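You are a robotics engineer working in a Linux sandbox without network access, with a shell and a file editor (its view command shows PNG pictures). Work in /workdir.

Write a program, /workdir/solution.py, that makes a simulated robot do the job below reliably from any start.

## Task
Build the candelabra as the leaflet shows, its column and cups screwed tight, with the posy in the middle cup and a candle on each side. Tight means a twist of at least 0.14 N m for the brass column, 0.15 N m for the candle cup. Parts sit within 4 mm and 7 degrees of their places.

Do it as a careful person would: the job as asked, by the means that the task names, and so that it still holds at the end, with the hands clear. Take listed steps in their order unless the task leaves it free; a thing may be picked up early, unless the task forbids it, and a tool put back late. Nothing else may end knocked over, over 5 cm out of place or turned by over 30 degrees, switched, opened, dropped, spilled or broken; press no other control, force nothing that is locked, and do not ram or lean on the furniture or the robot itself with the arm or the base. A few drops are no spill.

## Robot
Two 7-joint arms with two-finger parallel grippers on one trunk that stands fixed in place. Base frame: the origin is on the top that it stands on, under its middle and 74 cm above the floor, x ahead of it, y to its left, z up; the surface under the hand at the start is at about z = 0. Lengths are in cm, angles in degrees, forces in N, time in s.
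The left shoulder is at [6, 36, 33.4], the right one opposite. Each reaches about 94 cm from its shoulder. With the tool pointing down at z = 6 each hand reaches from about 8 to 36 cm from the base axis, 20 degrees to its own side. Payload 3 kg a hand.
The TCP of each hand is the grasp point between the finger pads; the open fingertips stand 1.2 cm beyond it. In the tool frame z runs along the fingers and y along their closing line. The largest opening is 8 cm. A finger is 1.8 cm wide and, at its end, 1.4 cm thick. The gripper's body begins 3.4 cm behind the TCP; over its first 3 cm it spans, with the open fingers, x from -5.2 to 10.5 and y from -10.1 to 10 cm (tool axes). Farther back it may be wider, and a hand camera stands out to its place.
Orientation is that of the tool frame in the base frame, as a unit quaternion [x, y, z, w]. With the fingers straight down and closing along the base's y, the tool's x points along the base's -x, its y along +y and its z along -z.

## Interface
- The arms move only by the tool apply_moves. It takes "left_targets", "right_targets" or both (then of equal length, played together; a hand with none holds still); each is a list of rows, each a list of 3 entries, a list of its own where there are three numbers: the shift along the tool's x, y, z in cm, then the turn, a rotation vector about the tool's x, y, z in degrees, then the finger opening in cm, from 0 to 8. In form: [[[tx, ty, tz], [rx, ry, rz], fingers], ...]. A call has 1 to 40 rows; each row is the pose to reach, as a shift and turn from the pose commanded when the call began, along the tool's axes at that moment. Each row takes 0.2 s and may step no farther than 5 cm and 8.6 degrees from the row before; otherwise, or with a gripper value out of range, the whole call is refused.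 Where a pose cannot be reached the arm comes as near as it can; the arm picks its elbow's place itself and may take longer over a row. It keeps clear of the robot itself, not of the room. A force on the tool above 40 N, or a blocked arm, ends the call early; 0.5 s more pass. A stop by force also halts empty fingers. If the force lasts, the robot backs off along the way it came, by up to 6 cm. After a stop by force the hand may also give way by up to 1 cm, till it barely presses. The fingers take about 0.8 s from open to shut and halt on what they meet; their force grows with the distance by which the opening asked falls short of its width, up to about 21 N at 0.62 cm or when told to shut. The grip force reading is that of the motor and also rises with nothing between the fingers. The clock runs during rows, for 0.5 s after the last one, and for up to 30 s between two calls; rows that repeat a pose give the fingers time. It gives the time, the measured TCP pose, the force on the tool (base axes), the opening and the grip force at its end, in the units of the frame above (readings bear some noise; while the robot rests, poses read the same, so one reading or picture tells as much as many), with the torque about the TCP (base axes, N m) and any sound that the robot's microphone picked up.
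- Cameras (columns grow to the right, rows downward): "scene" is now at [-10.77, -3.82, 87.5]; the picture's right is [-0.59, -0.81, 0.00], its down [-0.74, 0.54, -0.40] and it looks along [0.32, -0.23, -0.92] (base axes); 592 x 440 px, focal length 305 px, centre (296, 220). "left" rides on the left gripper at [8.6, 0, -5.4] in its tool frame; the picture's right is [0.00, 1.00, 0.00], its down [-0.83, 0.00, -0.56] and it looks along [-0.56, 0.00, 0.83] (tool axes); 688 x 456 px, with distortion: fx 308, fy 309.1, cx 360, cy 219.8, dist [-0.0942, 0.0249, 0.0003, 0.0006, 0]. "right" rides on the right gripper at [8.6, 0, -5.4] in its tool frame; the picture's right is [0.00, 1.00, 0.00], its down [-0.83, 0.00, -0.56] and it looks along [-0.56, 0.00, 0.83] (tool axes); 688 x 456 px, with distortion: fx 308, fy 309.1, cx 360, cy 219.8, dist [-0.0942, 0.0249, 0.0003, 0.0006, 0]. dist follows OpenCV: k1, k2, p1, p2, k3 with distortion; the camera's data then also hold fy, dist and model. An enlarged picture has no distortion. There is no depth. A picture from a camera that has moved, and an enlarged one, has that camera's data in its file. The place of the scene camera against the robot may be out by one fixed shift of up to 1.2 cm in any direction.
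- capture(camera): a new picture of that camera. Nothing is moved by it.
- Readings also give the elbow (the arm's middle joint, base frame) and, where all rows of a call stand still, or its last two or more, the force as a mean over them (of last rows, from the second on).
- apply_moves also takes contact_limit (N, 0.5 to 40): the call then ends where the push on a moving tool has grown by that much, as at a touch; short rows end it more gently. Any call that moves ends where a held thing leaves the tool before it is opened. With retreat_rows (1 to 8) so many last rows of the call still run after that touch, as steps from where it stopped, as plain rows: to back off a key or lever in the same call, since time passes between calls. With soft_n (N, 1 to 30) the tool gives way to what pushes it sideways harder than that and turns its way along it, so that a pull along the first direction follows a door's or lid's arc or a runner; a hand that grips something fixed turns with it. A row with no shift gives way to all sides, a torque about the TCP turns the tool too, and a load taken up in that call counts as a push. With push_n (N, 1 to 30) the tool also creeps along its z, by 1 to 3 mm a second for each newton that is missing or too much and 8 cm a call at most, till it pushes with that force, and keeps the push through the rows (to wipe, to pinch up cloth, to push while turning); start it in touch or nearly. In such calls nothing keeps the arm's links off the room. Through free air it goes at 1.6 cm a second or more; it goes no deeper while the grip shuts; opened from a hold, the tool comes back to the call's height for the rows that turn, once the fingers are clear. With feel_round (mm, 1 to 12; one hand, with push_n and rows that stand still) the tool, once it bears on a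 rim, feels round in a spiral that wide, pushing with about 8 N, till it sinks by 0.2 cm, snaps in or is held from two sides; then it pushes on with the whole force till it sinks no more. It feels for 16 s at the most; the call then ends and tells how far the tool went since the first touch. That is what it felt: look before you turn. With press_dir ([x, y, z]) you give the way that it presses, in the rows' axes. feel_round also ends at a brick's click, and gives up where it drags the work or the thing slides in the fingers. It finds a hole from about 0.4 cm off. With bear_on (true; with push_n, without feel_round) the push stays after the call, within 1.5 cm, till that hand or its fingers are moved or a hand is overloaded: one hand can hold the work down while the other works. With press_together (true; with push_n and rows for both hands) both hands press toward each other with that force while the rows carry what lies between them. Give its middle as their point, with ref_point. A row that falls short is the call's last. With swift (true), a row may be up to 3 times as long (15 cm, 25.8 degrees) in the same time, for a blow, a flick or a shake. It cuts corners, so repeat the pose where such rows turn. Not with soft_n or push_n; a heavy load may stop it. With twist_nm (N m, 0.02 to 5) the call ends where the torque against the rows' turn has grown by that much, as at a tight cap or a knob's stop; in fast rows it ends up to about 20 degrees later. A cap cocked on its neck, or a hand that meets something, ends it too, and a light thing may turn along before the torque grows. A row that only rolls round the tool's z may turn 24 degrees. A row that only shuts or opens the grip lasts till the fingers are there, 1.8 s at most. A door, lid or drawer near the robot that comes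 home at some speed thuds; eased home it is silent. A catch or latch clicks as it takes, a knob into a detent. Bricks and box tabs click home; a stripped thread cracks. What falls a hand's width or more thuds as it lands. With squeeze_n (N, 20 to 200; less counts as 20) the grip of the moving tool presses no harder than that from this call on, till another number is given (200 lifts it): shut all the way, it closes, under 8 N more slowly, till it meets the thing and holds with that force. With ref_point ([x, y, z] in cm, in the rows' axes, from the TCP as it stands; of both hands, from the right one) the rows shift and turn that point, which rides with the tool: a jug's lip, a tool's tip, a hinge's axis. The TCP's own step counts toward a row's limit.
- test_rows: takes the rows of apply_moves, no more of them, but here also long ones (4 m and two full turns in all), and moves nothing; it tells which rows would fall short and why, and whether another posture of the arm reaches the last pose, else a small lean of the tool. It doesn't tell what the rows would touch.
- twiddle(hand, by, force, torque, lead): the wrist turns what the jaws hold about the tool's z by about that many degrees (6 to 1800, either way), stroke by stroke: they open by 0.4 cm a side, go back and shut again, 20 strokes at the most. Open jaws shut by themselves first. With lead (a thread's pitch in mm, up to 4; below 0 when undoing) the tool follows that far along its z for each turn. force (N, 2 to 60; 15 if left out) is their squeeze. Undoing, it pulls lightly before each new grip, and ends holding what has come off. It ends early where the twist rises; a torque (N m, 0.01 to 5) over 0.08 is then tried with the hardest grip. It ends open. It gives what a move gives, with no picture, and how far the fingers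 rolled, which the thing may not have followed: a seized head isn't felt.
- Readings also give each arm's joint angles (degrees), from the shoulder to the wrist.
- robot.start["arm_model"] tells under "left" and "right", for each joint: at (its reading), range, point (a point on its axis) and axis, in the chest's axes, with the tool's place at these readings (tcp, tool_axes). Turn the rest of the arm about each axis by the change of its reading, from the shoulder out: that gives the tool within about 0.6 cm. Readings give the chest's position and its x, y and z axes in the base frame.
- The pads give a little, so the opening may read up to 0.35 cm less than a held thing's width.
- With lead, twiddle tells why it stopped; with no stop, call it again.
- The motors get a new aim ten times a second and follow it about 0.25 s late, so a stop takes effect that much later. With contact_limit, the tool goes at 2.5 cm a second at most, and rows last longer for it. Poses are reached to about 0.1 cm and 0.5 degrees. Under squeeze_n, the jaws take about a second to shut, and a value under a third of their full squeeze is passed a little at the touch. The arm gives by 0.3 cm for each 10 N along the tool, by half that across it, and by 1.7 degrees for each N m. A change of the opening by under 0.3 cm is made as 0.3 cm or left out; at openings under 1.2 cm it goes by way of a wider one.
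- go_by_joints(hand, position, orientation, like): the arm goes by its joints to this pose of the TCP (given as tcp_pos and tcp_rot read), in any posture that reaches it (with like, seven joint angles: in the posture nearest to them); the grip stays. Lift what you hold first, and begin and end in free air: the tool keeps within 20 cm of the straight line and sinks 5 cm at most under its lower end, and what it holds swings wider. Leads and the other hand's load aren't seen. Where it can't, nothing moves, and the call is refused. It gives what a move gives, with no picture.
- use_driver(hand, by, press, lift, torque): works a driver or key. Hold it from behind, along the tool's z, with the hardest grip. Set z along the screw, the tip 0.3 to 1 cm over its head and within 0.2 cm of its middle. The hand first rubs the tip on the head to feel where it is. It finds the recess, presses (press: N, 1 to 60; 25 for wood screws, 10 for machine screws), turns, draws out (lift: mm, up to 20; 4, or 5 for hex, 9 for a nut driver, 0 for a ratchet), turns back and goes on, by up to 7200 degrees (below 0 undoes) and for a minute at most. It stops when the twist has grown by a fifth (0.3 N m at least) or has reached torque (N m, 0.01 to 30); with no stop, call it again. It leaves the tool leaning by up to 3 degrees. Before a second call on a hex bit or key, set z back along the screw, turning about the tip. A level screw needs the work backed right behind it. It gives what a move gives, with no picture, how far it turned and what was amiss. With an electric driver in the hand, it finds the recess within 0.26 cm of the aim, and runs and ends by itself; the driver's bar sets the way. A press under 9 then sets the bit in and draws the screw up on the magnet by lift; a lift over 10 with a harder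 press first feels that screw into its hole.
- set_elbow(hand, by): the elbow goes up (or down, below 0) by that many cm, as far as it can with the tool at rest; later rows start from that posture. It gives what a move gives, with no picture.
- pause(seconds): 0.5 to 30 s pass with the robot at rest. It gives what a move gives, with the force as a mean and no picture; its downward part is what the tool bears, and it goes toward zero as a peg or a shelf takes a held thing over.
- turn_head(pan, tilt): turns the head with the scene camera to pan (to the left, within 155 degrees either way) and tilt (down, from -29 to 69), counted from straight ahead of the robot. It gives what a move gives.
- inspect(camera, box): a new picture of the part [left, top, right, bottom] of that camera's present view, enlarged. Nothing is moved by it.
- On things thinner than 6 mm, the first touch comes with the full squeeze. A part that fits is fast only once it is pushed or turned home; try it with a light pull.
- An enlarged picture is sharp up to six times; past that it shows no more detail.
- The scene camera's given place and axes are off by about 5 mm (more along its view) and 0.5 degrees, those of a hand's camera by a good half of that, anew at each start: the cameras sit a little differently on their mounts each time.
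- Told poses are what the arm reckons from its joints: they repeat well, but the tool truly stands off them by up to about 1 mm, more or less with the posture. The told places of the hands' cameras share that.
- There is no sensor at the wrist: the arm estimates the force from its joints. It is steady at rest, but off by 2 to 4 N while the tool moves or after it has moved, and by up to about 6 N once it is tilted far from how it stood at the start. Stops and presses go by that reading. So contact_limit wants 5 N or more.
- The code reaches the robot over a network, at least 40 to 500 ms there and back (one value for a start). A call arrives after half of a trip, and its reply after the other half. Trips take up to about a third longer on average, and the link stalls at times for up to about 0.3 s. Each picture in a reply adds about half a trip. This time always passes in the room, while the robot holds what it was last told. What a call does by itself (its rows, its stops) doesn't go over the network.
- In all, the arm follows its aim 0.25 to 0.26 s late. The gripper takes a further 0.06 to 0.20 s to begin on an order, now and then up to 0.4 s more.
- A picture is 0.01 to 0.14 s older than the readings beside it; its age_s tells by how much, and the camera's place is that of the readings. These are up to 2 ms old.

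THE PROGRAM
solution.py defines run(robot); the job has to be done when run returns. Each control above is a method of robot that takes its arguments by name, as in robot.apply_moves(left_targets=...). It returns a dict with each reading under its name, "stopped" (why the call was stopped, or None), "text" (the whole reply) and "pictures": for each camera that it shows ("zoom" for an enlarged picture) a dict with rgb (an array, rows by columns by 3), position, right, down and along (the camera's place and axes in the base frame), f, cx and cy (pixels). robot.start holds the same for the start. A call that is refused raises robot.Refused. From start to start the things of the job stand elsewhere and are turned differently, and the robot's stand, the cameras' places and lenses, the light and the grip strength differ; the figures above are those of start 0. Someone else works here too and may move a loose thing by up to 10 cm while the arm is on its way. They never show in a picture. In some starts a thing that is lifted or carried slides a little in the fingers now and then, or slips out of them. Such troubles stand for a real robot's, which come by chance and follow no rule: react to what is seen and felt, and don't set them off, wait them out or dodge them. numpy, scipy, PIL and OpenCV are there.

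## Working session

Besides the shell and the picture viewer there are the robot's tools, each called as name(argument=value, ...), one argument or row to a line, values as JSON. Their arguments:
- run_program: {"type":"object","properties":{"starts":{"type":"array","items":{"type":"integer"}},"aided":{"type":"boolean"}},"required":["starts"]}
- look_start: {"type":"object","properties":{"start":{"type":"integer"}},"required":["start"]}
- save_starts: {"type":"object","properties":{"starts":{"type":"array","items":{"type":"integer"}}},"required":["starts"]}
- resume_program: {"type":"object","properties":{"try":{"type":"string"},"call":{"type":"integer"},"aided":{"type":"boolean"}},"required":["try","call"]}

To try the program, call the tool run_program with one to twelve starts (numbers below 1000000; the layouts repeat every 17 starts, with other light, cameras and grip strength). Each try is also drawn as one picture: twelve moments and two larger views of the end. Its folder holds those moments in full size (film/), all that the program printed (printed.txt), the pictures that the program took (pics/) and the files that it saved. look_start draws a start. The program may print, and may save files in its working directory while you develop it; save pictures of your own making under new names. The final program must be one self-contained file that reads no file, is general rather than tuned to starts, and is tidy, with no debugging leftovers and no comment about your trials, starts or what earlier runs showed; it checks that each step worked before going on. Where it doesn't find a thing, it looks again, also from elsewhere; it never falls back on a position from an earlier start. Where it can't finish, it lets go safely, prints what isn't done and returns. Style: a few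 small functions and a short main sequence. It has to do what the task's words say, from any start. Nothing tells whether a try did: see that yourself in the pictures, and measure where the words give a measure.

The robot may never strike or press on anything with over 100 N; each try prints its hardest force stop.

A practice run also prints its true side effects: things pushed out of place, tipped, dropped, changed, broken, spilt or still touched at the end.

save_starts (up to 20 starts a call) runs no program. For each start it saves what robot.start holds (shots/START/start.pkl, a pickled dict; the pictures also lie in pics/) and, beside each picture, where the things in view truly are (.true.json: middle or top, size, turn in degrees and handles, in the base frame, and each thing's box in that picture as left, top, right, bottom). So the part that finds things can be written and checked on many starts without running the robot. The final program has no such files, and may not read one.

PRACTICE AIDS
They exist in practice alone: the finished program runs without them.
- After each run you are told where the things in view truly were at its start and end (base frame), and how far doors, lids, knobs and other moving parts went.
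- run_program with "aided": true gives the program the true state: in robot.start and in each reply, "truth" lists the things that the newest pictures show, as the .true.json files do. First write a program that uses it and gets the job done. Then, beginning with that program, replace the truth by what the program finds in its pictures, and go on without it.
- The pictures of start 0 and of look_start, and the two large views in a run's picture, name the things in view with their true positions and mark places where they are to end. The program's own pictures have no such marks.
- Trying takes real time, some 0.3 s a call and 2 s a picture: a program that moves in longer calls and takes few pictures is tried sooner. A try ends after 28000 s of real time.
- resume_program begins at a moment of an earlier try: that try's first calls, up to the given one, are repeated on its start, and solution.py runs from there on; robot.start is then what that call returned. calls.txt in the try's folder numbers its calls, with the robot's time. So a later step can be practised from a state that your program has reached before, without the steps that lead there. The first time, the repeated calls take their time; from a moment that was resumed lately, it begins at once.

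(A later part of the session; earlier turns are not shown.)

```bash
cd /workdir && dev/lg 039_start65 200 0 1e9 eased,lowered,mounts,load,support,tip,sight,gap,on\ stud | grep -v '^     ' | head -70
```

```text
[ 2] left mount [-0.16 -0.35 0.29 0.03 -0.14 0.01]
[ 5] right mount [-0.01 0.21 0.18 0.01 0.02 -0.02]
[ 75] survey 74.8 [('foot', 16.8, 12.5, 1.7, 0), ('branch', 36.9, 2.1, 4.5, 0), ('dish', 28.9, 34.8, 2.1, 0), ('dish', 35.9, 35.4, 2.2, 0), ('dish', 21.9, 34.3, 2.1, 0), ('column', 1.6, 23.0, 1.4, 92)
[ 75] site [26.5 4.5] 135 4.87 10 12
[ 75] MOVE foot [16.8 12.5 1.7] right lean 0 z3.2 -> 0.0 cost 5.0 cpu 124
[ 116] look foot [16.82 12.89 1.72] moved [-0. 0.37 -0.01] 0.0deg q 0.92 x 0.98 err [-0.08 0.09 0.02]
[ 142] MOVE column [ 1.6 23. 1.4] right lean 144 z0.8 -> ('station', array([ 34.2, -31.5, 2.7])) cost 8.2 cpu 139
[ 169] look column [ 1.83 22.92 1.42] moved [ 0.23 -0.04 -0.01] 172.6deg q 0.93 x 0.88 err [-0.17 0.02 0.02]
[ 169] MOVE column [ 1.8 22.9 1.4] right lean -43 z5.9 -> ('station', array([16.2, 13.1, 6.9])) cost 12.5 cpu 154
[ 187] look column [ 1.84 22.91 1.42] moved [ 0.01 -0. 0. ] 0.1deg q 0.96 x 0.89 err [-0.16 0.01 0.02]
[ 197] astray left [-18. -0. 18. 0. 0. -0. 0.] None
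[ 213] MOVE column [16. 13.5 3.5] right lean 0 z6.0 -> 0.0 cost 4.6 cpu 158
[ 222] look column [16.04 13.28 3.52] moved [ 0.04 -0.22 0.02] 0.0deg q 0.92 x 0.70 err [-0.16 0.08 0.02]
[ 260] stroke 90.3 twist 0.03 F [ 2.6 -5.1 8.6] [26.41 4.39 3.08] 0.1 spring -0.16 abs -0.03
[ 260] yaw 151.0 [26.5, 4.3, 6.6] 0 err [-0.06 0.09 0.02]
[ 268] stroke 89.9 twist 0.01 F [ 1.8 -2.6 7.6] [26.45 4.38 3.12] 0.2 spring -0.16 abs -0.09
[ 268] yaw 61.0 [26.5, 4.3, 6.5] 0 err [-0.06 0.06 0.08]
[ 276] stroke 90.0 twist 0.02 F [-0.4 -3.9 7.3] [26.46 4.35 3.08] 0.3 spring 0.0 abs -0.04
[ 276] yaw -29.0 [26.5, 4.4, 6.5] 0 err [-0.06 -0.04 0.04]
[ 283] stroke 90.3 twist 0.03 F [-1.3 -0.5 6.9] [26.45 4.34 3.04] 0.4 spring 0.0 abs -0.05
[ 283] yaw -119.0 [26.5, 4.4, 6.5] 0 err [-0.06 -0.06 0.02]
[ 290] stroke 90.2 twist 0.01 F [-2.1 0.3 7.3] [26.46 4.32 3.02] 0.5 spring 0.1 abs 0.03
[ 290] yaw 151.0 [26.5, 4.3, 6.4] 0 err [-0.03 0.04 0.08]
[ 298] stroke 89.6 twist 0.02 F [-3.8 2.8 6. ] [26.49 4.32 2.98] 0.5 spring 0.16 abs -0.14
[ 298] yaw 61.0 [26.5, 4.3, 6.4] 0 err [-0.04 0.04 0.05]
[ 306] stroke 90.0 twist -0.02 F [-2.9 2.6 6.5] [26.49 4.31 2.95] 0.5 spring 0.0 abs -0.03
[ 306] yaw -28.0 [26.5, 4.3, 6.4] 0 err [-0.03 0.01 0.01]
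[ 313] stroke 89.7 twist 0.02 F [-3.3 2.3 6.1] [26.5 4.28 2.91] 0.6 spring 0.16 abs -0.09
[ 313] yaw -118.0 [26.5, 4.3, 6.3] 0 err [-0.01 0. 0.08]
[ 320] stroke 90.0 twist 0.01 F [-2.3 3.2 5.8] [26.52 4.28 2.88] 0.6 spring 0.0 abs -0.16
[ 320] yaw 152.0 [26.5, 4.3, 6.3] 0 err [-0.01 -0.02 0.05]
[ 328] stroke 90.0 twist -0.04 F [-2.6 3. 6.3] [26.51 4.26 2.85] 0.6 spring 0.1 abs -0.09
[ 328] yaw 62.0 [26.5, 4.2, 6.3] 0 err [-0.01 0.07 0.01]
[ 334] stroke 89.9 twist 0.0 F [-2.6 0.4 7.2] [26.51 4.25 2.81] 0.6 spring 0.1 abs -0.06
[ 334] yaw -28.0 [26.5, 4.2, 6.2] 0 err [0. 0.05 0.08]
[ 342] stroke 90.2 twist -0.02 F [-1.8 1. 7. ] [26.53 4.22 2.78] 0.5 spring -0.0 abs -0.17
[ 342] yaw -118.0 [26.5, 4.2, 6.2] 0 err [-0.01 0.04 0.05]
[ 349] stroke 90.3 twist 0.0 F [-1.6 0.8 7.1] [26.52 4.22 2.75] 0.5 spring -0.0 abs -0.02
[ 349] yaw 152.0 [26.5, 4.2, 6.2] 0 err [-0. 0.03 0.03]
[ 356] stroke 89.9 twist -0.01 F [-2. 0. 7.4] [26.52 4.21 2.73] 0.5 spring 0.0 abs -0.04
[ 356] yaw 62.0 [26.6, 4.2, 6.2] 0 err [-0.09 -0. -0. ]
[ 363] stroke 74.7 twist 0.13 F [-1.1 -0.3 7.2] [26.53 4.18 2.7 ] 0.5 spring 0.0 abs 0.14
[ 363] yaw -12.0 [26.6, 4.2, 6.1] 0 err [-0.06 -0. 0.06]
[ 370] stroke 19.9 twist 0.26 F [-2.7 0.6 7.7] [26.56 4.18 2.66] 0.4 spring 0.0 abs 0.15
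[ 370] yaw -31.0 [26.6, 4.2, 6.1] 0 err [-0.06 0. 0.02]
[ 377] stroke 19.8 twist 0.3 F [-0.3 -0.4 7.4] [26.56 4.18 2.62] 0.5 spring -0.1 abs 0.27
[ 380] yaw -32.0 [26.6, 4.1, 6.1] 0 err [ 0.01 0.04 -0.01]
[ 380] MOVE branch [36.9 2.1 4.5] right lean 0 z6.0 -> 0.0 cost 5.4 cpu 162
[ 385] look branch [37. 2.39 4.39] moved [ 0.11 0.31 -0.06] 0.0deg q 0.84 x 0.88 err [-0. 0.09 -0.01]
[ 414] MOVE dish [35.9 35.4 2.2] left lean 35 z0.9 -> 0.0 cost 6.5 cpu 167
[ 434] look dish [35.93 35.54 2.15] moved [ 0.01 0.18 -0.01] 0.0deg q 0.96 x 0.95 err [ 0.03 -0.06 -0.05]
[ 464] MOVE dish [28.9 34.8 2.1] left lean 45 z0.9 -> -8.8 cost 6.0 cpu 174
[ 473] look dish [28.93 35.11 2.16] moved [0.02 0.28 0.02] 0.0deg q 0.93 x 0.97 err [-0.07 0.01 -0.04]
[ 505] MOVE dish [21.9 34.3 2.1] right lean -25 z0.9 -> 8.8 cost 8.0 cpu 181
[ 522] astray left [-25. -1. 24. 1. 1. -1. -0.] None
[ 534] look dish [21.93 34.69 2.16] moved [0.06 0.37 0.02] 0.0deg q 0.95 x 0.85 err [-0.07 0.09 -0.04]
[ 571] MOVE cup [37. 19.2 1.7] left lean 0 z2.5 -> -8.8 cost 2.4 cpu 190
[ 592] look cup [36.96 19.42 1.7 ] moved [ 0. 0.23 -0.01] 0.0deg q 0.86 x 0.71 err [-0.04 0.02 -0. ]
[ 629] stroke 89.7 twist -0.03 F [ 0.5 -0.5 0.1] [32.89 -2.08 14.06] 1.2 spring -0.0 abs 0.07
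[ 629] yaw 107.0 [32.9, -2.2, 15.7] 1 err [0.01 0.06 0.03]
[ 636] stroke 89.8 twist -0.07 F [ 0.2 -0.2 -0.1] [32.88 -2.11 14.04] 1.3 spring 0.0 abs 0.12
[ 636] yaw 17.0 [32.9, -2.3, 15.7] 1 err [-0.05 0.08 -0.01]
[ 643] stroke 89.8 twist -0.05 F [0.6 0.1 0.3] [32.81 -2.19 13.99] 1.5 spring 0.33 abs 0.09
[ 643] yaw -74.0 [32.9, -2.3, 15.6] 1 err [-0.02 0.07 0.02]
[ 650] stroke 89.8 twist -0.01 F [ 0.2 -0.4 0.1] [32.84 -2.2 13.92] 1.8 spring -0.0 abs 0.2
[ 650] yaw -165.0 [32.9, -2.4, 15.6] 2 err [-0.03 0.12 -0.03]
[ 657] stroke 90.2 twist -0.02 F [ 0.2 0.1 -0.1] [32.83 -2.25 13.87] 2.0 spring 0.0 abs -0.09
[ 657] yaw 105.0 [32.9, -2.4, 15.5] 2 err [-0.01 0.09 0.02]
[ 664] stroke 89.8 twist 0.01 F [ 0.1 -0.3 0. ] [32.84 -2.26 13.82] 2.1 spring -0.0 abs 0.11
[ 664] yaw 15.0 [32.9, -2.4, 15.4] 2 err [-0.02 0.05 0.08]
```

```bash
cd /workdir && cat > dev/sh <<'E'
#!/bin/sh
# short log: dev/sh RUN [t0] [t1] [width]
dev/lg $1 ${4:-170} ${2:-0} ${3:-1e9} eased,lowered,mounts,load,support,tip,sight,gap,on\ stud,stroke,yaw,there | grep -v '^     '
E
chmod +x dev/sh; dev/sh 039_start56 300 | head -24; echo ------; dev/sh 039_start55 500 | head -50; echo ------; dev/sh 039_start65 660 | head -50
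```

```text
[ 321] MOVE branch [42.5 -1.1 1.3] right lean -83 z2.7 -> ('station', array([27. , 15.5, 2.5])) cost -0.6 cpu 152
[ 338] look branch [42.4 -1.13 1.3 ] moved [-0.07 -0.07 0. ] 1.3deg q 0.83 x 0.89 err [ 0. -0.13 -0. ]
[ 363] MOVE branch [26.5 15. 1.3] right lean -90 z2.5 -> ('station', array([27.2, 15.7, 2.1])) cost -0.4 cpu 160
[ 371] look branch [26.55 15. 1.28] moved [0.05 0. 0. ] 0.0deg q 0.86 x 0.90 err [-0.15 -0.1 -0.02]
[ 385] MOVE branch [26.5 15. 1.3] right lean -90 z2.5 -> ('station', array([27.2, 15.7, 2.1])) cost -0.4 cpu 167
[ 394] look branch [26.39 14.99 1.28] moved [-0.11 -0.01 0. ] 0.0deg q 0.87 x 0.90 err [-0.11 -0.11 -0.02]
[ 408] MOVE branch [26.5 15. 1.3] right lean -90 z2.5 -> ('station', array([27.2, 15.7, 2.1])) cost -0.4 cpu 174
[ 417] look branch [26.45 14.89 1.29] moved [-0.05 -0.11 0. ] 0.1deg q 0.87 x 0.89 err [-0.15 -0.11 -0.01]
[ 431] MOVE branch [26.5 15. 1.3] right lean -90 z2.5 -> ('station', array([27.2, 15.7, 2.1])) cost -0.4 cpu 181
[ 439] look branch [26.5 15.03 1.29] moved [-0. 0.03 0.01] 0.3deg q 0.85 x 0.91 err [-0.1 -0.07 -0.01]
[ 453] MOVE branch [26.5 15. 1.3] right lean -90 z2.5 -> ('station', array([27.2, 15.7, 2.1])) cost -0.4 cpu 188
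[ 461] look branch [26.46 14.98 1.28] moved [-0.04 -0.02 0. ] 0.1deg q 0.87 x 0.89 err [-0.14 -0.12 -0.02]
[ 476] MOVE branch [26.5 15. 1.3] right lean -90 z2.5 -> ('station', array([27.2, 15.7, 2.1])) cost -0.4 cpu 196
[ 484] look branch [26.43 14.98 1.28] moved [-0.07 -0.02 -0. ] 0.0deg q 0.85 x 0.89 err [-0.07 -0.02 -0.02]
[ 499] MOVE branch [26.5 15. 1.3] right lean -90 z2.5 -> ('station', array([27.2, 15.7, 2.1])) cost -0.4 cpu 203
[ 507] look branch [26.45 15.02 1.27] moved [-0.05 0.02 -0.01] 0.3deg q 0.87 x 0.88 err [-0.15 -0.08 -0.03]
[ 522] MOVE branch [26.5 15. 1.3] right lean -90 z2.5 -> ('station', array([27.2, 15.7, 2.1])) cost -0.4 cpu 210
[ 530] look branch [26.5 14.9 1.28] moved [-0. -0.1 0. ] 0.2deg q 0.86 x 0.90 err [-0.1 -0.1 -0.02]
[ 544] MOVE branch [26.5 15. 1.3] right lean -90 z2.5 -> ('station', array([27.2, 15.7, 2.1])) cost -0.4 cpu 218
[ 553] look branch [26.49 15. 1.28] moved [-0.01 -0. 0. ] 0.2deg q 0.87 x 0.89 err [-0.11 -0.1 -0.02]
[ 568] MOVE branch [26.5 15. 1.3] right lean -90 z2.5 -> ('station', array([27.2, 15.7, 2.1])) cost -0.4 cpu 225
[ 576] look branch [26.54 15.03 1.29] moved [0.04 0.03 0.01] 0.4deg q 0.86 x 0.89 err [-0.06 -0.07 -0.01]
[ 590] MOVE branch [26.5 15. 1.3] right lean -90 z2.5 -> ('station', array([27.2, 15.7, 2.1])) cost -0.4 cpu 232
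[ 598] look branch [26.42 14.92 1.28] moved [-0.08 -0.08 -0.01] 0.1deg q 0.87 x 0.90 err [-0.08 -0.08 -0.02]
------
[ 501] astray right [ 21. 0. -25. 0. 10. -4. -5.] stopped (right hand): the arm was blocked (arm near the robot's body)
[ 501] replan right True
Setback: no clear way for the right arm
[ 504] refused right [ -6. -35. 74. 158. -129. -29. 32.] [-34. -36. 49. 151. -86. 11. 6.] [ 90. -38. -0. 135. 0. 92. -45.] go_by_joints was refused: it found no way there
[ 525] astray right [-27. -26. 15. -10. -24. -31. 39.] None
[ 525] refused right [ -60. -62. 65. 141. -110. -20. 45.] [-70. -54. 43. 139. -73. 17. 15.] [ 90. -38. -0. 135. 0. 92. -45.] go_by_joints was refused: it found no way the
[ 542] astray right [-38. -27. 3. -20. -50. -46. 73.] None
[ 542] refused right [-108. -81. 46. 119. -123. -29. 88.] [-102. -66. 31. 124. -82. 11. 44.] [ 90. -38. 0. 135. 0. 92. -45.] go_by_joints was refused: it found no way the
[ 555] astray right [-36. -14. -6. -16. -30. -37. 55.] None
[ 555] refused right [-138. -81. 25. 108. -112. -25. 99.] [-122. -67. 16. 117. -75. 14. 51.] [ 90. -38. 0. 135. 0. 92. -45.] go_by_joints was refused: it found no way the
 >> apply_moves right hand out of reach, approached as far as the arm can: row 13 (row 13: joint 1, 7 at its end (1 is at the shoulder); short by 2.2 cm and 4.0 degrees)
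[ 565] astray right [-41. -5. -7. -19. -38. -41. 67.] None
[ 565] replan right True
[ 565] refused right [-164. -72. 10. 98. -113. -27. 118.] [-139. -61. 6. 111. -75. 12. 64.] [ 90. -38. 0. 135. 0. 92. -45.] go_by_joints was refused: it found no way ther
 >> apply_moves right hand out of reach, approached as far as the arm can: row 7 (row 7: joint 1, 7 at its end (1 is at the shoulder); short by 1.1 cm and 2.0 degrees)
[ 572] astray right [-25. -4. -1. -14. -35. -28. 54.] None
[ 572] replan right True
[ 572] refused right [-164. -64. 6. 97. -110. -15. 117.] [-139. -55. 4. 110. -74. 21. 63.] [ 90. -38. 0. 135. 0. 92. -45.] go_by_joints was refused: it found no way there
[ 633] survey 632.7 [('dish', 24.4, -5.4, 2.1, 0), ('dish', 38.4, -5.9, 2.1, 0), ('dish', 31.4, -5.7, 1.4, 0), ('cup', 38.0, -12.8, 2.5, 0), ('cup', 5.1, -23.0, 1.7, 0), 
[ 633] MOVE branch [ 30.5 -35.7 1.3] right lean 105 z2.5 -> ('station', array([ 26.9, -45. , 2.1])) cost 26.0 cpu 332
[ 663] MOVE branch [ 28. -45. 1.3] right lean 80 z6.0 -> 0.0 cost 11.8 cpu 336
[ 676] look branch [ 27.96 -44.97 1.21] moved [-0.04 0.03 -0.07] 0.2deg q 0.86 x 0.88 err [-0.04 -0.07 -0.09]
[ 710] MOVE dish [38.4 -5.9 2.1] right lean 15 z1.0 -> 0.0 cost 5.2 cpu 347
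[ 724] look dish [38.6 -6. 2.19] moved [ 0.18 -0.11 0.06] 0.0deg q 0.95 x 0.90 err [ 0. -0.1 -0.01]
[ 751] MOVE dish [24.4 -5.4 2.1] left lean 15 z1.0 -> -8.8 cost 5.4 cpu 355
[ 775] look dish [24.57 -5.42 2.14] moved [ 0.22 -0.01 0. ] 0.0deg q 0.96 x 0.91 err [-0.03 -0.02 -0.06]
[ 789] astray right [ 21. 0. -22. -1. 0. 0. -0.] None
[ 812] MOVE dish [31.4 -5.7 1.4] left lean 25 z0.9 -> 8.8 cost 6.3 cpu 364
[ 826] look dish [31.56 -5.7 2.14] moved [0.11 0. 0.79] 0.0deg q 0.98 x 0.93 err [-0.04 -0. -0.06]
[ 855] MOVE cup [ 31. -12.6 2.5] left lean 0 z2.5 -> -8.8 cost 2.0 cpu 372
[ 866] look cup [ 31.29 -12.47 2.5 ] moved [ 0.29 0.13 -0. ] 0.0deg q 0.98 x 0.83 err [-0.01 0.03 -0. ]
[ 879] astray right [ 21. -0. -20. 0. -0. -0. 0.] None
[ 1009] MOVE cup [ 38. -12.8 2.5] right lean -15 z2.3 -> ('station', array([ 43. , -61.6, 3. ])) cost 8.9 cpu 391
[ 1032] astray left [-12. 0. 12. -0. 0. 0. -0.] None
[ 1040] astray right [-24. -0. 20. 2. 3. -1. -2.] None
[ 1042] astray right [-30. 2. 17. -0. 9. 0. -4.] None
[ 1060] look cup [ 38.38 -12.7 2.55] moved [0.42 0.14 0.06] 0.0deg q 0.92 x 0.72 err [ 0.08 -0. 0.05]
[ 1088] MOVE cup [ 43. -61.5 1.7] right lean 0 z2.5 -> 8.8 cost 1.9 cpu 397
[ 1092] look cup [ 43.02 -61.56 1.74] moved [ 0.02 -0.06 0.04] 0.0deg q 0.82 x 0.82 err [ 0.02 -0.06 0.04]
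Setback: no way to bring a cup to its place
[ 1292] survey 1291.7 [('cup', 5.2, -22.9, 1.7, 0), ('candle', 21.5, -61.9, 7.1, 0), ('candle', 28.1, -60.1, 7.1, 0), ('posy', 6.5, -49.8, 1.9, 78)]
Setback: no way to bring a cup to its place
[ 1358] survey 1358.0 [('cup', 5.0, -23.0, 1.7, 0), ('candle', 21.5, -61.7, 7.1, 0), ('candle', 28.1, -60.0, 7.1, 0), ('posy', 7.2, -49.6, 1.9, 78)]
Setback: no way to bring a cup to its place
[ 1421] survey 1420.6 [('cup', 5.1, -23.0, 1.7, 0), ('candle', 21.5, -61.8, 7.1, 0), ('candle', 28.1, -60.0, 7.1, 0), ('posy', 7.2, -49.6, 1.9, 78)]
Setback: no way to bring a cup to its place
[ 1483] survey 1482.9 [('cup', 5.2, -22.9, 1.7, 0), ('candle', 21.5, -61.8, 7.1, 0), ('candle', 28.1, -60.0, 7.1, 0), ('posy', 6.5, -49.8, 1.9, 78)]
Setback: no way to bring a cup to its place
[ 1546] survey 1545.6 [('cup', 5.0, -23.0, 1.7, 0), ('candle', 21.5, -61.8, 7.1, 0), ('candle', 28.1, -60.1, 7.1, 0), ('posy', 7.1, -49.6, 1.9, 78)]
Setback: no way to bring a cup to its place
------
[ 743] MOVE cup [31.5 22.2 1.7] right lean 0 z2.5 -> 8.8 cost 2.7 cpu 196
[ 759] astray left [-26. -0. 23. 0. 2. -0. -1.] None
[ 761] astray left [-25. 0. 23. -0. 1. 0. -0.] None
[ 763] astray left [-25. -1. 23. 1. 1. -0. -1.] None
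[ 765] astray left [-24. 0. 24. -0. 0. 0. 0.] None
[ 766] astray left [-26. -2. 22. 2. 3. -1. -1.] None
[ 768] astray left [-25. -1. 23. 0. 1. -0. -1.] None
[ 769] astray left [-26. -1. 22. 1. 2. -1. -1.] None
[ 771] astray left [-25. -1. 23. 0. 2. -0. -1.] None
[ 771] replan left True
[ 773] astray left [-26. -1. 23. 1. 2. -0. -1.] None
[ 774] astray left [-25. -1. 23. 1. 2. -0. -1.] None
[ 776] astray left [-25. -1. 23. 1. 2. -0. -1.] None
[ 778] astray left [-25. -1. 23. 1. 2. -0. -1.] None
[ 779] astray left [-25. -1. 23. 1. 2. -0. -1.] None
[ 781] astray left [-25. -1. 23. 1. 2. -0. -1.] None
[ 782] astray left [-25. -1. 23. 1. 2. -0. -1.] None
[ 784] astray left [-25. -1. 23. 1. 2. -0. -1.] None
[ 786] astray left [-25. -1. 23. 1. 2. -0. -1.] None
[ 787] astray left [-25. -1. 23. 1. 2. -0. -1.] None
[ 787] replan left True
[ 789] astray left [-25. -1. 23. 1. 2. -0. -1.] None
[ 791] astray left [-25. -1. 23. 1. 2. -0. -1.] None
[ 792] astray left [-25. -1. 23. 1. 2. -0. -1.] None
[ 794] astray left [-25. -1. 23. 1. 2. -0. -1.] None
[ 796] astray left [-25. -1. 23. 1. 2. -0. -1.] None
[ 797] astray left [-25. -1. 23. 1. 2. -0. -1.] None
[ 799] astray left [-25. -1. 23. 1. 2. -0. -1.] None
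[ 801] astray left [-25. -1. 23. 1. 2. -0. -1.] None
[ 802] astray left [-25. -1. 23. 1. 2. -0. -1.] None
[ 804] astray left [-25. -1. 23. 1. 2. -0. -1.] None
[ 804] replan left True
[ 806] astray left [-25. -1. 23. 1. 2. -0. -1.] None
[ 807] astray left [-25. -1. 23. 1. 2. -0. -1.] None
[ 809] astray left [-25. -1. 23. 1. 2. -0. -1.] None
[ 810] astray left [-25. -1. 23. 1. 2. -0. -1.] None
[ 812] astray left [-25. -1. 23. 1. 2. -0. -1.] None
[ 814] astray left [-25. -1. 23. 1. 2. -0. -1.] None
[ 815] astray left [-25. -1. 23. 1. 2. -0. -1.] None
[ 817] astray left [-25. -1. 23. 1. 2. -0. -1.] None
[ 818] astray left [-25. -1. 23. 1. 2. -0. -1.] None
[ 820] astray left [-25. -1. 23. 1. 2. -0. -1.] None
[ 820] replan left True
[ 822] astray left [-25. -1. 23. 1. 2. -0. -1.] None
[ 824] astray left [-25. -1. 23. 1. 2. -0. -1.] None
[ 825] astray left [-25. -1. 23. 1. 2. -0. -1.] None
[ 827] astray left [-25. -1. 23. 1. 2. -0. -1.] None
[ 828] astray left [-25. -1. 23. 1. 2. -0. -1.] None
[ 830] astray left [-25. -1. 23. 1. 2. -0. -1.] None
[ 832] astray left [-25. -1. 23. 1. 2. -0. -1.] None
```

```bash
cd /workdir && dev/sh 039_start65 833 | grep -v "astray left \[-25" | head -30; cat src/e_move.py src/f_plan.py src/c_arm.py
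```

```text
[ 837] replan left True
[ 853] replan left True
[ 869] replan left True
[ 886] replan left True
[ 902] replan left True
[ 918] replan left True
Setback: no clear way for the left arm
[ 977] survey 977.4 [('cup', 31.3, 22.2, 1.5, 90), ('cup', 28.8, 14.2, 1.7, 0), ('candle', 29.9, -16.2, 7.1, 0), ('candle', 36.7, -16.6, 7.1, 0), ('posy', 22.2, -4.6, 1.9
[ 977] MOVE cup [28.8 14.2 1.7] right lean 0 z2.5 -> 8.8 cost 5.6 cpu 210
[ 996] look cup [28.75 14.4 1.7 ] moved [-0.05 0.21 0.01] 0.0deg q 0.87 x 0.81 err [-0.05 0.1 0. ]
Setback: the cup slipped from the fingers
[ 1071] survey 1071.2 [('cup', 26.8, 24.5, 1.5, 90), ('cup', 31.3, 22.3, 1.5, 90), ('candle', 29.9, -16.1, 7.1, 0), ('candle', 36.7, -16.6, 7.1, 0), ('posy', 22.1, -4.6, 
[ 1071] MOVE cup [31.3 22.3 1.5] left lean 70 z2.3 -> ('station', array([ 30.7, -31.6, 2.9])) cost 19.2 cpu 229
[ 1105] look cup [31.41 22.42 1.45] moved [ 0.09 0.17 -0. ] 5.0deg q 0.87 x 0.61 err [-0.09 0.02 -0.05]
[ 1119] astray right [ 22. -1. -21. 1. -1. -1. 0.] None
[ 1148] MOVE cup [ 30.7 -31.6 1.7] left lean 0 z2.5 -> 8.8 cost 5.3 cpu 234
[ 1154] look cup [ 31.04 -31.51 1.7 ] moved [ 0.38 0.09 -0. ] 0.0deg q 0.86 x 0.65 err [-0.06 0.09 -0. ]
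[ 1306] MOVE cup [26.8 24.5 1.5] right lean 180 z1.7 -> ('station', array([ 40.1, -31.6, 2.3])) cost 7.0 cpu 244
[ 1335] look cup [26.9 24.5 1.46] moved [0.07 0.04 0. ] 0.0deg q 0.31 x 0.87 err [ 0. -0.1 -0.34]
Setback: the cup is not where it was seen
[ 1406] survey 1406.5 [('cup', 27.1, 24.9, 1.5, 90), ('candle', 36.7, -16.7, 7.1, 0), ('candle', 29.9, -16.2, 7.1, 0), ('posy', 22.2, -4.7, 1.9, 78)]
[ 1406] MOVE cup [27.1 24.9 1.5] left lean -42 z2.3 -> ('station', array([35.4, 17.9, 3.4])) cost 17.3 cpu 283
[ 1449] look cup [26.92 24.42 1.51] moved [-0.21 -0.5 0.05] 6.4deg q 0.34 x 0.81 err [ 0.02 -0.18 -0.29]
Setback: the cup is not where it was seen
[ 1510] survey 1509.7 [('cup', 26.8, 24.6, 1.5, 90), ('candle', 29.9, -16.2, 7.1, 0), ('candle', 36.7, -16.7, 7.1, 0), ('posy', 22.2, -4.6, 1.9, 78)]
[ 1510] MOVE cup [26.8 24.6 1.5] right SHOVE -> cost -6.3 cpu 319
[ 1546] astray left [-15. -1. 15. 1. -0. -0. 0.] None
[ 1558] look cup [26.79 24.69 1.46] moved [-0.01 0.06 0.01] 0.5deg q 0.29 x 0.71 err [-0.11 0.09 -0.34]
Setback: the cup is not where it was seen
[ 1631] survey 1631.2 [('cup', 26.8, 24.5, 1.5, 90), ('candle', 29.9, -16.2, 7.1, 0), ('candle', 36.7, -16.7, 7.1, 0), ('posy', 22.1, -4.6, 1.9, 78)]


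# ---------------------------------------------------------------- the robot

class Rig:
    """The robot with its latest readings."""

    def __init__(self, robot):
        self.robot, self.now = robot, dict(robot.start)
        self.arms = [Arm(self, 'left'), Arm(self, 'right')]

    def call(self, control, **arguments):
        try:
            reply = getattr(self.robot, control)(**arguments)
        except self.robot.Refused as refusal:
            raise Refusal(f'{control} was refused: {refusal}')
        self.now.update(reply)
        log_call(control, arguments, reply)  # DEV
        return reply


class Arm:
    """One arm: its readings, its camera and its simple moves. Poses are 4 x 4, in the base frame."""

    def __init__(self, rig, name):
        self.rig, self.name, self.chain = rig, name, Chain(rig.robot.start, name)
        self.side = self.chain.side
        self.aim, self.opening, self.strayed = self.measured, 8.0, False
        self.load = None  # the Thing in the fingers, posed in the tool frame
        self.trails = []  # the routes that had to be searched for
        self.lens, self.mount, self.cast = rig.robot.start['pictures'][name], MOUNT, (0.0, 0.0)
        self.told_mounts = []  # one from each picture, with the noise of the readings

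    @property
    def other(self):
        return next(arm for arm in self.rig.arms if arm is not self)

    def reading(self, what):
        return np.array(self.rig.now[f'{self.name}_{what}'], float)

    @property
    def measured(self):
        turned = Rotation.from_quat(self.reading('tcp_rot')).as_rotvec(degrees=True)
        return nudge(np.r_[self.reading('tcp_pos'), turned])

    @property
    def pose(self):
        """The aim where the tool has reached it, as that is free of the readings' noise."""
        lag = between(self.aim, self.measured)
        return self.aim if norm(lag[:3]) < 0.15 and norm(lag[3:]) < 0.5 else self.measured

    @property
    def joints(self):
        return self.reading('joint angles') * self.chain.sign

    @property
    def gap(self):
        return float(self.reading('finger_gap'))

    def is_at(self, pose, within):
        lag = between(self.measured, pose)
        return norm(lag[:3]) < within and norm(lag[3:]) < 6

    def rows(self, steps):
        return {f'{self.name}_targets': [[list(map(float, x[:3])), list(map(float, x[3:])), self.opening] for x in steps]}

    def play(self, steps, **options):
        """Play rows given as six-number nudges from the present aim; gives the reason of a stop, or None."""
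        stop = self.rig.call('apply_moves', **self.rows(steps), **options)['stopped']
        lag = between(self.measured, self.aim @ nudge(steps[-1]))
        astray = bool(stop) or 'push_n' in options or norm(lag[:3]) > 1.0 or norm(lag[3:]) > 4
        freed = self.strayed and norm(steps[-1][:3]) > 1.5
        self.aim = self.measured if astray or freed else self.aim @ nudge(steps[-1])
        self.strayed = astray or self.strayed and not freed
        return self.still_holding(stop)

    def still_holding(self, stop):
        if self.load and stop and 'left the tool' in stop:
            raise Failed(f'the {self.load.shape.name} slipped from the fingers')
        return stop

    def steps_to(self, pose, pace=3.0):
        x = between(self.aim, pose)
        count = min(40, 1 + int(max(norm(x[:3]) / pace, norm(x[3:]) / 8.0)))
        return [x * (i + 1) / count for i in range(count)]

    def line(self, pose, pace=3.0, **options):
        """Go straight to the pose, at pace cm a row."""
        return self.play(self.steps_to(pose, pace), **options)

    def through(self, poses, **options):
        """Go through a dense row of poses."""
        steps = np.array([between(self.aim, pose) for pose in poses])
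        moves = np.diff(steps, axis=0, prepend=0)
        stride = max(1, int(1 / max(norm(moves[:, :3]).max() / 3, norm(moves[:, 3:]).max() / 7, 0.05)))
        return self.play(steps[::-stride][::-1], **options)

    def grip(self, opening, **options):
        self.opening = min(float(opening), 8.0)
        return self.play([np.zeros(6)], **options)

    def swing(self, q):
        """Go by the joints to the posture q."""
        pose = self.chain.frames(q)[2]
        stop = self.rig.call('go_by_joints', hand=self.name, position=pose[:3, 3].tolist(),
                             orientation=Rotation.from_matrix(pose[:3, :3]).as_quat().tolist(),
                             like=(q * self.chain.sign).tolist())['stopped']
        self.aim, self.strayed = self.measured if stop else pose, bool(stop)
        return self.still_holding(stop)

    def view(self, data, pose):
        """The camera's picture with the tool at the pose; the fingers and the load cover their parts of it."""
        picture = Picture(data, pose @ self.mount, self.cast)
        if self.load:
            picture.covered = cv2.dilate(picture.paint([carry(pose, piece) for piece in self.load.pieces]), np.ones((15, 15)))
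        picture.paint([carry(pose, piece) for piece in finger_pieces(self.gap)], picture.covered)
        return picture

    def picture(self, points=None):
        """A picture of the hand camera, enlarged round the points if there are any. Its steady data correct the aim."""
        if points is None:
            data = self.rig.call('capture', camera=self.name)['pictures'][self.name]
        else:
            box = frame_for(Picture(self.lens, self.pose @ self.mount), points)
            data = self.rig.call('inspect', camera=self.name, box=box)['pictures']['zoom']
        camera = shift(*data['position'])
        camera[:3, :3] = Rotation.from_matrix(np.column_stack([data['right'], data['down'], data['along']])).as_matrix()
        self.told_mounts.append(between(MOUNT, inv(self.measured) @ camera))
        self.aim = camera @ inv(MOUNT @ nudge(np.median(self.told_mounts, axis=0)))
        return self.view(data, self.aim)

    def calibrate(self):
        """Find the camera's true mount and its colour cast from the open, grey fingers."""
        pads = [carry(self.pose, piece) for piece in finger_pieces(self.gap)[::2]]
        pictures = [self.picture()] + [self.picture(np.vstack([pad + 0.5, pad - 0.5])) for pad in pads]
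        for picture in pictures:
            picture.covered[:] = 0
        self.mount = true_mount(pictures, self.gap)
        trace(self.name, 'mount', between(MOUNT, self.mount).round(2))
        grey = np.vstack([np.linspace((0.9, s * 5.25, -0.8), (0.9, s * 5.9, -3), 20) for s in (-1, 1)])
        self.cast = [np.median(lookup(tint, pictures[0].project(grey))) for tint in (pictures[0].red, pictures[0].yellow)]


def frame_for(view, points):
    """The box, of the picture's own proportions, that holds the points with a margin."""
    u = view.project(np.asarray(points, float)).clip(0, view.size)
    share = np.clip((1.12 * np.ptp(u, axis=0) / view.size).max(), 1 / 6, 1)
    size = np.round(share * view.size)
    corner = np.round((u.min(0) + u.max(0) - size) / 2).clip(0, view.size - size)
    return [int(v) for v in np.r_[corner, corner + size]]


# ---------------------------------------------------------------- planning

MAST = np.array([(1.3 - 0.19 * z, 0, z, 2.0) for z in range(9, 80, 2)] + [(-12, 0, 88, 11)])
PEDESTAL = np.array([(0, 0, 2.3, 5.2), (0, 0, 5.8, 3.6)])
MAST_FOOT = lathe([(5.2, 0), (5.2, 3.5), (4.4, 3.6), (4.4, 5.5), (2.8, 5.6), (2.8, 8.7)]) + [
    block(18.6, 4.5, 2)[0] + (-1.8, 0, 8.7)]
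LEVERS = np.array([1, 1, 0.8, 0.8, 0.5, 0.5, 0.3])  # how much each joint moves the hand
HOP = np.array([45, 35, 45, 45, 50, 50, 85])  # how far each joint is sent at a time


def base_balls(arm):
    """Balls that fill the arm's base, with the berth that the robot keeps from it."""
    return np.array([(0, 0, 3, 9.6), (0, 0, 7, 10.2), (0, 0, 11.4, 10.2), (-9.5, -2.3, 6, 7.3), (-9.5, 2.3, 6, 7.3),
                     (0, 0, 18, 7.4), (0, 0, 25.3, 7.0)]) + np.r_[arm.chain.shoulder[:2], 0, 0]


def arm_balls(arm, q):
    """Balls that fill the arm and its hand in the posture q."""
    hand = hand_balls(arm.gap)
    return np.vstack([np.column_stack([arm.chain.balls(q), Chain.RADII + 1]), base_balls(arm),
                      np.column_stack([carry(arm.chain.frames(q)[2], hand[:, :3]), hand[:, 3]])])


def rest_posture(arm, spot=np.zeros(2)):
    """A high posture that leaves room for work at the spot. Close by, the arm stands tall and edge on."""
    away = spot[:2] - arm.chain.shoulder[:2]
    if norm(away) > 29:
        return np.array([arm.side * 90, -38, 0, 135, 0, 92, -45.0])
    return np.array([arm.side * min((arm.side * bearing(away) + 10) % 180 - 10, 155), 0, 0, 35, 0, 140, -45.0])


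def gap_to(balls, middles, radii):
    """The gap between each of the balls (middles, radii) and the nearest of the given ones, up to 8."""
    gaps = np.full(middles.shape[:-1], 8.0)
    if middles.size:
        points = middles.reshape(-1, 3)
        outside = norm(balls[:, :3] - balls[:, :3].clip(points.min(0), points.max(0))) - balls[:, 3]
        square = (middles ** 2).sum(-1)
        for ball in balls[outside < 8 + radii.max()]:
            apart = np.sqrt(abs(square - middles @ (2 * ball[:3]) + ball[:3] @ ball[:3]))
            gaps = np.minimum(gaps, apart - ball[3] - radii)
    return gaps


def least(costs, groups, count):
    """The indices of the so many least costs in each group."""
    order = np.lexsort([costs, groups])
    return order[np.arange(len(order)) - np.searchsorted(groups[order], groups[order]) < count]


@dataclass(eq=False)
class Plan:
    cost: float
    option: int
    poses: np.ndarray
    joints: np.ndarray
    opening: float
    steadying: tuple = None  # the cup that the other hand is to hold, and that hand's plan


class Space:
    """What one arm has to keep clear of. Ease is clearance in units of the least that each piece needs.

    Without an opening, the hand is taken as it is now, with its load.
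    """

    def __init__(self, arm, obstacles, opening=None, margin=0.0, other=None, load=None):
        self.arm, self.chain, load = arm, arm.chain, arm.load if opening is None else load
        self.tree = cKDTree(obstacles, balanced_tree=False, compact_nodes=True)
        self.opening = arm.gap if opening is None else min(opening, 8.0)
        self.balls = hand_balls(self.opening)
        self.need = np.interp(-self.balls[:, 2], [1, 3, 6, 15], [0.12, 0.3, 0.45, 1.0]) + margin
        if load:
            points = thinned(load.cloud, 1.2)
            self.balls = np.vstack([self.balls, np.insert(points, 3, 0, axis=1)])
            self.need = np.r_[self.need, np.full(len(points), 0.5 + margin)]
        self.robot = np.vstack([MAST, PEDESTAL, arm_balls(arm.other, arm.other.joints if other is None else other)])
        self.base, self.margin, self.berth = base_balls(arm), margin, np.interp(margin, [0, 1.5], [1.2, 2.2])
        self.level = load.pose[:3, 2] if load and load.shape is FOOT else None  # the foot is carried level

    def room(self, middles, radii):
        nearest = self.tree.query(middles, eps=0.02, distance_upper_bound=12)[0]
        return np.minimum(nearest, middles[..., 2]) - radii

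    def hand_ease(self, poses):
        middles, radii = carry(poses, self.balls[:, :3]), self.balls[:, 3]
        body = gap_to(np.vstack([self.robot, self.base]), middles, radii) / self.berth
        upright = np.inf if self.level is None else (poses[..., 2, :3] @ self.level - 0.7) / 0.08
        return np.minimum(np.minimum(self.room(middles, radii) / self.need, body).min(-1), upright)

    def link_ease(self, q):
        middles, radii, hand = self.chain.balls(q), Chain.RADII, self.balls[PALM]
        outer = np.concatenate([middles[..., Chain.FOREARM, :], carry(self.chain.frames(q)[2], hand[:, :3])], axis=-2)
        sizes = np.r_[radii[Chain.FOREARM], hand[:, 3]]
        folded = norm(outer[..., None, :] - middles[..., None, Chain.SHOULDER, :]) - sizes[:, None] - radii[Chain.SHOULDER]
        body = [folded.min((-2, -1)), gap_to(self.robot, middles, radii).min(-1),
                gap_to(self.base, middles[..., Chain.FOREARM, :], radii[Chain.FOREARM]).min(-1)]
        room = self.room(middles[..., Chain.BEYOND, :], radii[Chain.BEYOND]).min(-1)
        return np.minimum(np.min(body, axis=0) / self.berth, room / (1.3 + self.margin))

    def ease(self, q):
        return np.minimum(self.hand_ease(self.chain.frames(q)[2]), self.link_ease(q))

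    def strain(self, q):
        """How awkward postures are: near their limits, stretched, with the wrist turned over or the elbow low."""
        near = (np.array([1, 1, 1, 1, 1, 1, 0.7]) * 6 / (self.chain.slack(q) + 2)).sum(1)
        elbow = self.chain.balls(q)[:, Chain.ELBOW, 2].mean(1)
        return near + 2 * ramp(-q[:, 3], -55, -30) + 2 * ramp(-q[:, 5], -5, 20) + 2 * ramp(-elbow, -58, -20)

    def plans(self, options, costs=0.0, groups=None):
        """For each group of options the best that can be done. An option is a row of tool poses joined by straight
        moves, the tightest one first. Gives {group: Plan}."""
        groups = np.zeros(len(options), int) if groups is None else groups
        ease = self.hand_ease(options[:, 0])
        ease[ease >= 1] = self.hand_ease(options[ease >= 1]).min(1)
        costs = costs + 2.5 / np.clip(ease, 0.5, 8)
        clear = np.flatnonzero(ease >= 1)
        index, q = self.chain.solve(options[clear, 0], 8.0)
        if not len(q):
            return {}
        index = clear[index]
        cost = costs[index] + self.strain(q) + 0.001 * abs(q - self.arm.joints).sum(1)
        cost += 3.0 / np.clip(self.link_ease(q), 0.05, 5)
        best = least(cost, index, 4)
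        best = best[least(cost[best], groups[index[best]], max(16, 200 // (groups.max() + 1)))]
        index, cost, path, good = index[best], cost[best], [q[best]], np.ones(len(best), bool)
        for step in range(1, options.shape[1]):
            q, miss = self.chain.follow(path[-1], options[index, step])
            good &= (miss < 0.1) & (abs(q - path[-1]).max(1) < 60)
            path.append(q)
        cost, path = cost + np.max([self.strain(q) for q in path], axis=0), np.stack(path, 1)
        good &= self.link_ease(path).min(1) >= 1
        return {groups[index[k]]: Plan(cost[k], index[k], options[index[k]], path[k], self.opening)
                for k in np.argsort(-cost) if good[k]}

    def moved(self, q, by):
        """The postures that have the tool shifted by each of the given steps from where it is in the posture q."""
        tool, q = self.chain.frames(q)[2], np.tile(q, (len(by), 1))
        for share in (0.35, 0.7, 1):
            q = self.chain.follow(q, shift(*share * by.T) @ tool)[0]
        return q

    def exits(self, q):
        """Rows of postures that lead from q into the open: upward, back along the fingers, or on a trail found before."""
        rows = [self.moved(q, np.outer([7, 15, 25], UP))]
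        for back in self.moved(q, np.outer([-5, -11], self.chain.frames(q)[2][:3, 2])):
            rows.append([back, *self.moved(back, np.outer([7, 15, 23], UP))])
        return rows + [trail[1:] for trail in self.arm.trails if abs(trail[0] - q).max() < 15][-2:]

    def route(self, start, goal, patience=700):
        """Postures from start to goal between which the joints can go straight, or None.

        Ways are grown from both ends till they meet. Near an end, as little room as there is at that end will do.
        """
        ends = np.array([start, goal])
        tight, tools = self.ease(ends) - 0.1 / (0.25 + self.margin), self.chain.frames(ends)[2][:, :3, 3]

        def clear(way):
            q = np.vstack([np.linspace(a, b, 2 + int(abs(b - a).max() / 3)) for a, b in zip(way, way[1:])])
            away = norm(self.chain.frames(q)[2][:, None, :3, 3] - tools) + 0.1 * abs(q[:, None] - ends).max(-1)
            need = (tight + away / 18).min(1).clip(None, 1)
            return (self.ease(q[::4]) >= need[::4]).all() and (self.ease(q) >= need).all()

        def sprouts(q):
            for row in self.exits(q):
                yield from itertools.takewhile(lambda way: clear(way[-2:]), ([q, *row[:k + 1]] for k in range(len(row))))

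        def nearest(ways, q):
            return ways[np.argmin(norm((np.array([way[-1] for way in ways]) - q) * LEVERS))]

        def shortened(way):
            jump = next(k for k in range(len(way) - 1, 0, -1) if k == 1 or clear([way[0], way[k]]))
            return way[:1] + (shortened(way[jump:]) if jump < len(way) - 1 else way[-1:])

        if self.ease(ends)[1] < 0.13:
            return None
        trees = [[[q], *sprouts(q)] for q in ends]
        for out, back in sorted(itertools.product(*trees), key=lambda pair: len(pair[0] + pair[1])):
            if clear([out[-1], back[-1]]):
                return shortened(out + back[::-1])
        for attempt in range(patience):
            own, far = trees[attempt % 2], trees[1 - attempt % 2]
            a, b = (ways[RANDOM.integers(len(ways))][-1] for ways in trees)
            aim = a + RANDOM.random() * (b - a) + RANDOM.normal(0, 12 + attempt / 20, 7)
            way = nearest(own, aim)
            step = way[-1] + (aim - way[-1]) * min(1, RANDOM.uniform(8, 40) / norm((aim - way[-1]) * LEVERS))
            if self.chain.slack(step).min() > 3 and clear([way[-1], step]):
                own.append(way + [step])
                if clear([step, nearest(far, step)[-1]]):
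                    trail = shortened(own[-1] + nearest(far, step)[::-1])
                    self.arm.trails += [trail, trail[::-1]]
                    return trail[::1 - 2 * (attempt % 2)]


def hop(arm, q):
    """Go by the joints to a posture near by; tells whether the tool got there."""
    try:
        stop = arm.swing(q)
    except Refusal as why:
        trace('refused', arm.name, arm.joints.round(), q.round(), arm.other.joints.round(), why)
        stop = arm.through(arm.chain.frames(np.linspace(arm.joints, q, 40))[2][1:], contact_limit=20)
    if stop and 'force' in stop:
        raise Failed(f'the {arm.name} arm met something on its way')
    if stop or abs(arm.joints - q).max() > 12:  # DEV
        trace('astray', arm.name, (arm.joints - q).round(), stop)  # DEV
    return not stop and arm.is_at(arm.chain.frames(q)[2], 1.5)


def keep_to(space, start, goal):
    """Go straight by the joints; tells whether that worked. The robot may hold the elbow otherwise, if there is room."""
    arm, planned = space.arm, min(space.ease(np.linspace(start, goal, 40)).min(), 1)
    for _ in range(10):
        hops = 1 + int((abs(goal - arm.joints) / HOP).max())
        if space.ease(np.linspace(arm.joints, goal, 40)).min() < planned - 0.35 - 0.1 / (0.25 + space.margin):
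            break
        if not hop(arm, arm.joints + (goal - arm.joints) / hops):
            break
        if hops == 1:
            return True
    return False


def go(arm, goal, obstacles):
    """Bring the arm to the posture along a clear route with the widest berth; plan anew where it strays."""
    for _ in range(5):
        for space in (Space(arm, obstacles, margin=margin) for margin in (1.5, 0.7, 0.1)):
            route = space.route(arm.joints, goal)
            if route:
                break
        if route and all(keep_to(space, *leg) for leg in zip(route, route[1:])):
            return
        trace('replan', arm.name, bool(route))
        if arm.is_at(arm.chain.frames(goal)[2], 0.5):
            return
        if not route:
            break
    raise Failed(f'no clear way for the {arm.name} arm')


# ---------------------------------------------------------------- the arms' model

def hand_balls(gap):
    """Balls (x, y, z, radius) in the tool frame that fill the gripper."""
    fingers = [(x, s * (gap / 2 + y), z, r) for s in (-1, 1) for x, y, z, r in (
        (-0.3, 0.7, 0.4, 0.7), (0.3, 0.7, 0.4, 0.7), (-0.3, 0.7, -0.4, 0.7), (0.3, 0.7, -0.4, 0.7),
        (0, 1.5, -1.6, 1.0), (0, 1.8, -2.9, 1.2))]
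    fingers += [(x, s * (gap / 2 + y), 0.9, 0.15) for s in (-1, 1) for x in (-0.75, 0.75) for y in (0.15, 1.1)]
    palm = [(0, y, -5.7, 2.3) for y in np.linspace(-8.2, 8.2, 9)]
    back = [(0, y, -8.3, 2.7) for y in np.linspace(-7.6, 7.6, 5)]
    fittings = [(8.9, y, -6.6, 2.2) for y in (-0.7, 0.7)] + [(5.5, 0, -8.2, 1.5)]
    fittings += [(-4.1, y, z, 1.6) for y in (-1, 1) for z in (-5.4, -7.7)]
    wrist = [(0, 0, z, 5.0) for z in (-14.5, -19.5, -24.5)]
    return np.array(fingers + palm + back + fittings + wrist, float)


PALM = [20, 24, 28, 29, 33, 34, 35, 41, 42, 43]  # the outermost of those balls behind the fingers


class Chain:
    """Forward and closed-form inverse kinematics of one arm, with the sizes that the robot tells."""

    RADII = np.array([6.7, 6.7, 6.7, 6.7, 6.5, 6.5, 6.0, 6.0, 5.8, 5.2, 4.2, 4.2, 5.0, 5.3])
    SHOULDER, ELBOW, FOREARM, BEYOND = slice(0, 4), slice(6, 8), slice(9, None), slice(6, None)

    def __init__(self, start, name):
        model = start['arm_model'][name]
        p = np.array(model['point'])
        self.shoulder = p[1] @ np.array(start['chest axes']) + start['chest position']
        self.side = np.sign(self.shoulder[1])  # the arms are mirror images
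        self.sign = np.array([np.sign(model['axis'][0][2]), 1] * 4)[:7]
        self.low, self.high = np.sort(np.array(model['range']) * self.sign[:, None], axis=1).T
        crank = norm(p[3] - p[2])
        self.upper = np.array([crank, 0, norm(p[2] - p[1])])
        self.fore = np.array([-crank, 0, math.sqrt(norm(p[4] - p[3]) ** 2 - crank ** 2)])
        x, y, z = (model['tcp'] - p[5]) @ np.array(model['tool_axes']).T
        self.tip = shift(-math.hypot(x, y), 0, z)

    def frames(self, q):
        """Poses of the upper arm, the forearm (at the wrist) and the tool."""
        q = np.moveaxis(q, -1, 0)
        upper = shift(*self.shoulder) @ turn('z', q[0]) @ turn('y', q[1]) @ turn('z', q[2])
        fore = upper @ shift(*self.upper) @ turn('y', q[3]) @ shift(*self.fore) @ turn('z', q[4])
        return upper, fore, fore @ turn('y', q[5]) @ self.tip @ turn('z', q[6])

    def balls(self, q):
        """Middles of the balls (RADII) that fill the links from the shoulder to the wrist."""
        swung, (upper, fore, _) = shift(*self.shoulder) @ turn('z', q[..., 0]), self.frames(q)
        links = [(swung, [(0, 8, -1.5), (0, -7.6, 0.5), (0, 4.6, -6.2)]), (swung @ turn('y', q[..., 1]), [(0, 4.7, 4.7)]),
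                 (upper, [(0, 0, 14), (0, 0, 24), self.upper + (0, 5, 0), self.upper - (0, 5, 0)]),
                 (fore, [(0, 0, -32), (0, 0, -24), (0, -5.5, -16), (0, -8, -8), (0, -7.5, 0), (0, 0, 0)])]
        return np.concatenate([carry(pose, np.array(balls) * [1, self.side, 1]) for pose, balls in links], axis=-2)

    def solve(self, poses, step=5.0):
        """All postures for the poses, over a sweep of the last joint: (index of the pose, joints)."""
        sweep = np.arange(self.low[6] + 4, self.high[6] - 3, step)
        index, q7 = np.repeat(np.arange(len(poses)), len(sweep)), np.tile(sweep, len(poses))
        wrist = poses[index] @ turn('z', -q7) @ inv(self.tip)
        reach, y6 = wrist[:, :3, 3] - self.shoulder, wrist[:, :3, 1]
        a, b, u = norm(self.upper), norm(self.fore), unit(reach)
        bend = (norm(reach) ** 2 - a * a - b * b) / (2 * a * b)
        q4 = np.degrees(np.arccos(bend.clip(-1, 1))) + bearing(self.upper[[2, 0]]) - bearing(self.fore[[2, 0]])
        v = self.upper + turn('y', q4)[:, :3, :3] @ self.fore
        droop = np.degrees(np.arctan2(v[:, 0], v[:, 2]))
        along = (u * y6).sum(1)
        side = y6 - along[:, None] * u
        c = -along / np.tan(np.radians(q4 - droop)) / np.maximum(norm(side), 1e-9)
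        k = np.flatnonzero((abs(bend) < 1) & (abs(c) < 1))
        k, way = np.tile(k, 2), np.repeat([1, -1], len(k))
        e = c[k, None] * unit(side[k]) + (way * np.sqrt(1 - c[k] ** 2))[:, None] * np.cross(u[k], unit(side[k]))
        R = np.stack([e, np.cross(u[k], e), u[k]], -1) @ turn('y', -droop[k])[:, :3, :3]
        W = np.swapaxes(R @ turn('y', q4[k])[:, :3, :3], 1, 2) @ wrist[k, :3, :3]
        q = np.degrees([np.arctan2(R[:, 1, 2], R[:, 0, 2]), np.arccos(R[:, 2, 2].clip(-1, 1)),
                        np.arctan2(R[:, 2, 1], -R[:, 2, 0]), np.radians(q4[k]), np.arctan2(-W[:, 0, 1], W[:, 1, 1]),
                        np.arctan2(-W[:, 2, 0], W[:, 2, 2]), np.radians(q7[k])]).T
        flipped = q * [1, -1, 1, 1, 1, 1, 1] - np.sign(q) * [180, 0, 180, 0, 0, 0, 0]
        q, index = np.vstack([q, flipped]), np.tile(index[k], 2)
        good = self.slack(q).min(1) > 1.5
        return index[good], q[good]

    def slack(self, q):
        return np.minimum(q - self.low, self.high - q)

    def follow(self, q, poses):
        """The joints that reach the poses from postures q by the least motion, and how far they miss."""
        for _ in range(7):
            tools = self.frames(q[:, None] + np.vstack([np.zeros(7), 0.1 * np.eye(7)]))[2]
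            rows = (tools[..., :3, :] * [20, 20, 20, 1]).reshape(len(q), 8, 12)
            miss = (poses[:, :3] * [20, 20, 20, 1]).reshape(-1, 12) - rows[:, 0]
            J = (rows[:, 1:] - rows[:, :1]) / 0.1
            damping = 1e-4 + 0.3 * np.exp(-self.slack(q) / 1.5)
            normal = J @ np.swapaxes(J, 1, 2) + damping[..., None] * np.eye(7)
            q = q + np.linalg.solve(normal, J @ miss[..., None])[..., 0].clip(-15, 15)
            q = q.clip(self.low + 0.5, self.high - 0.5)
        return q, norm(miss)
```

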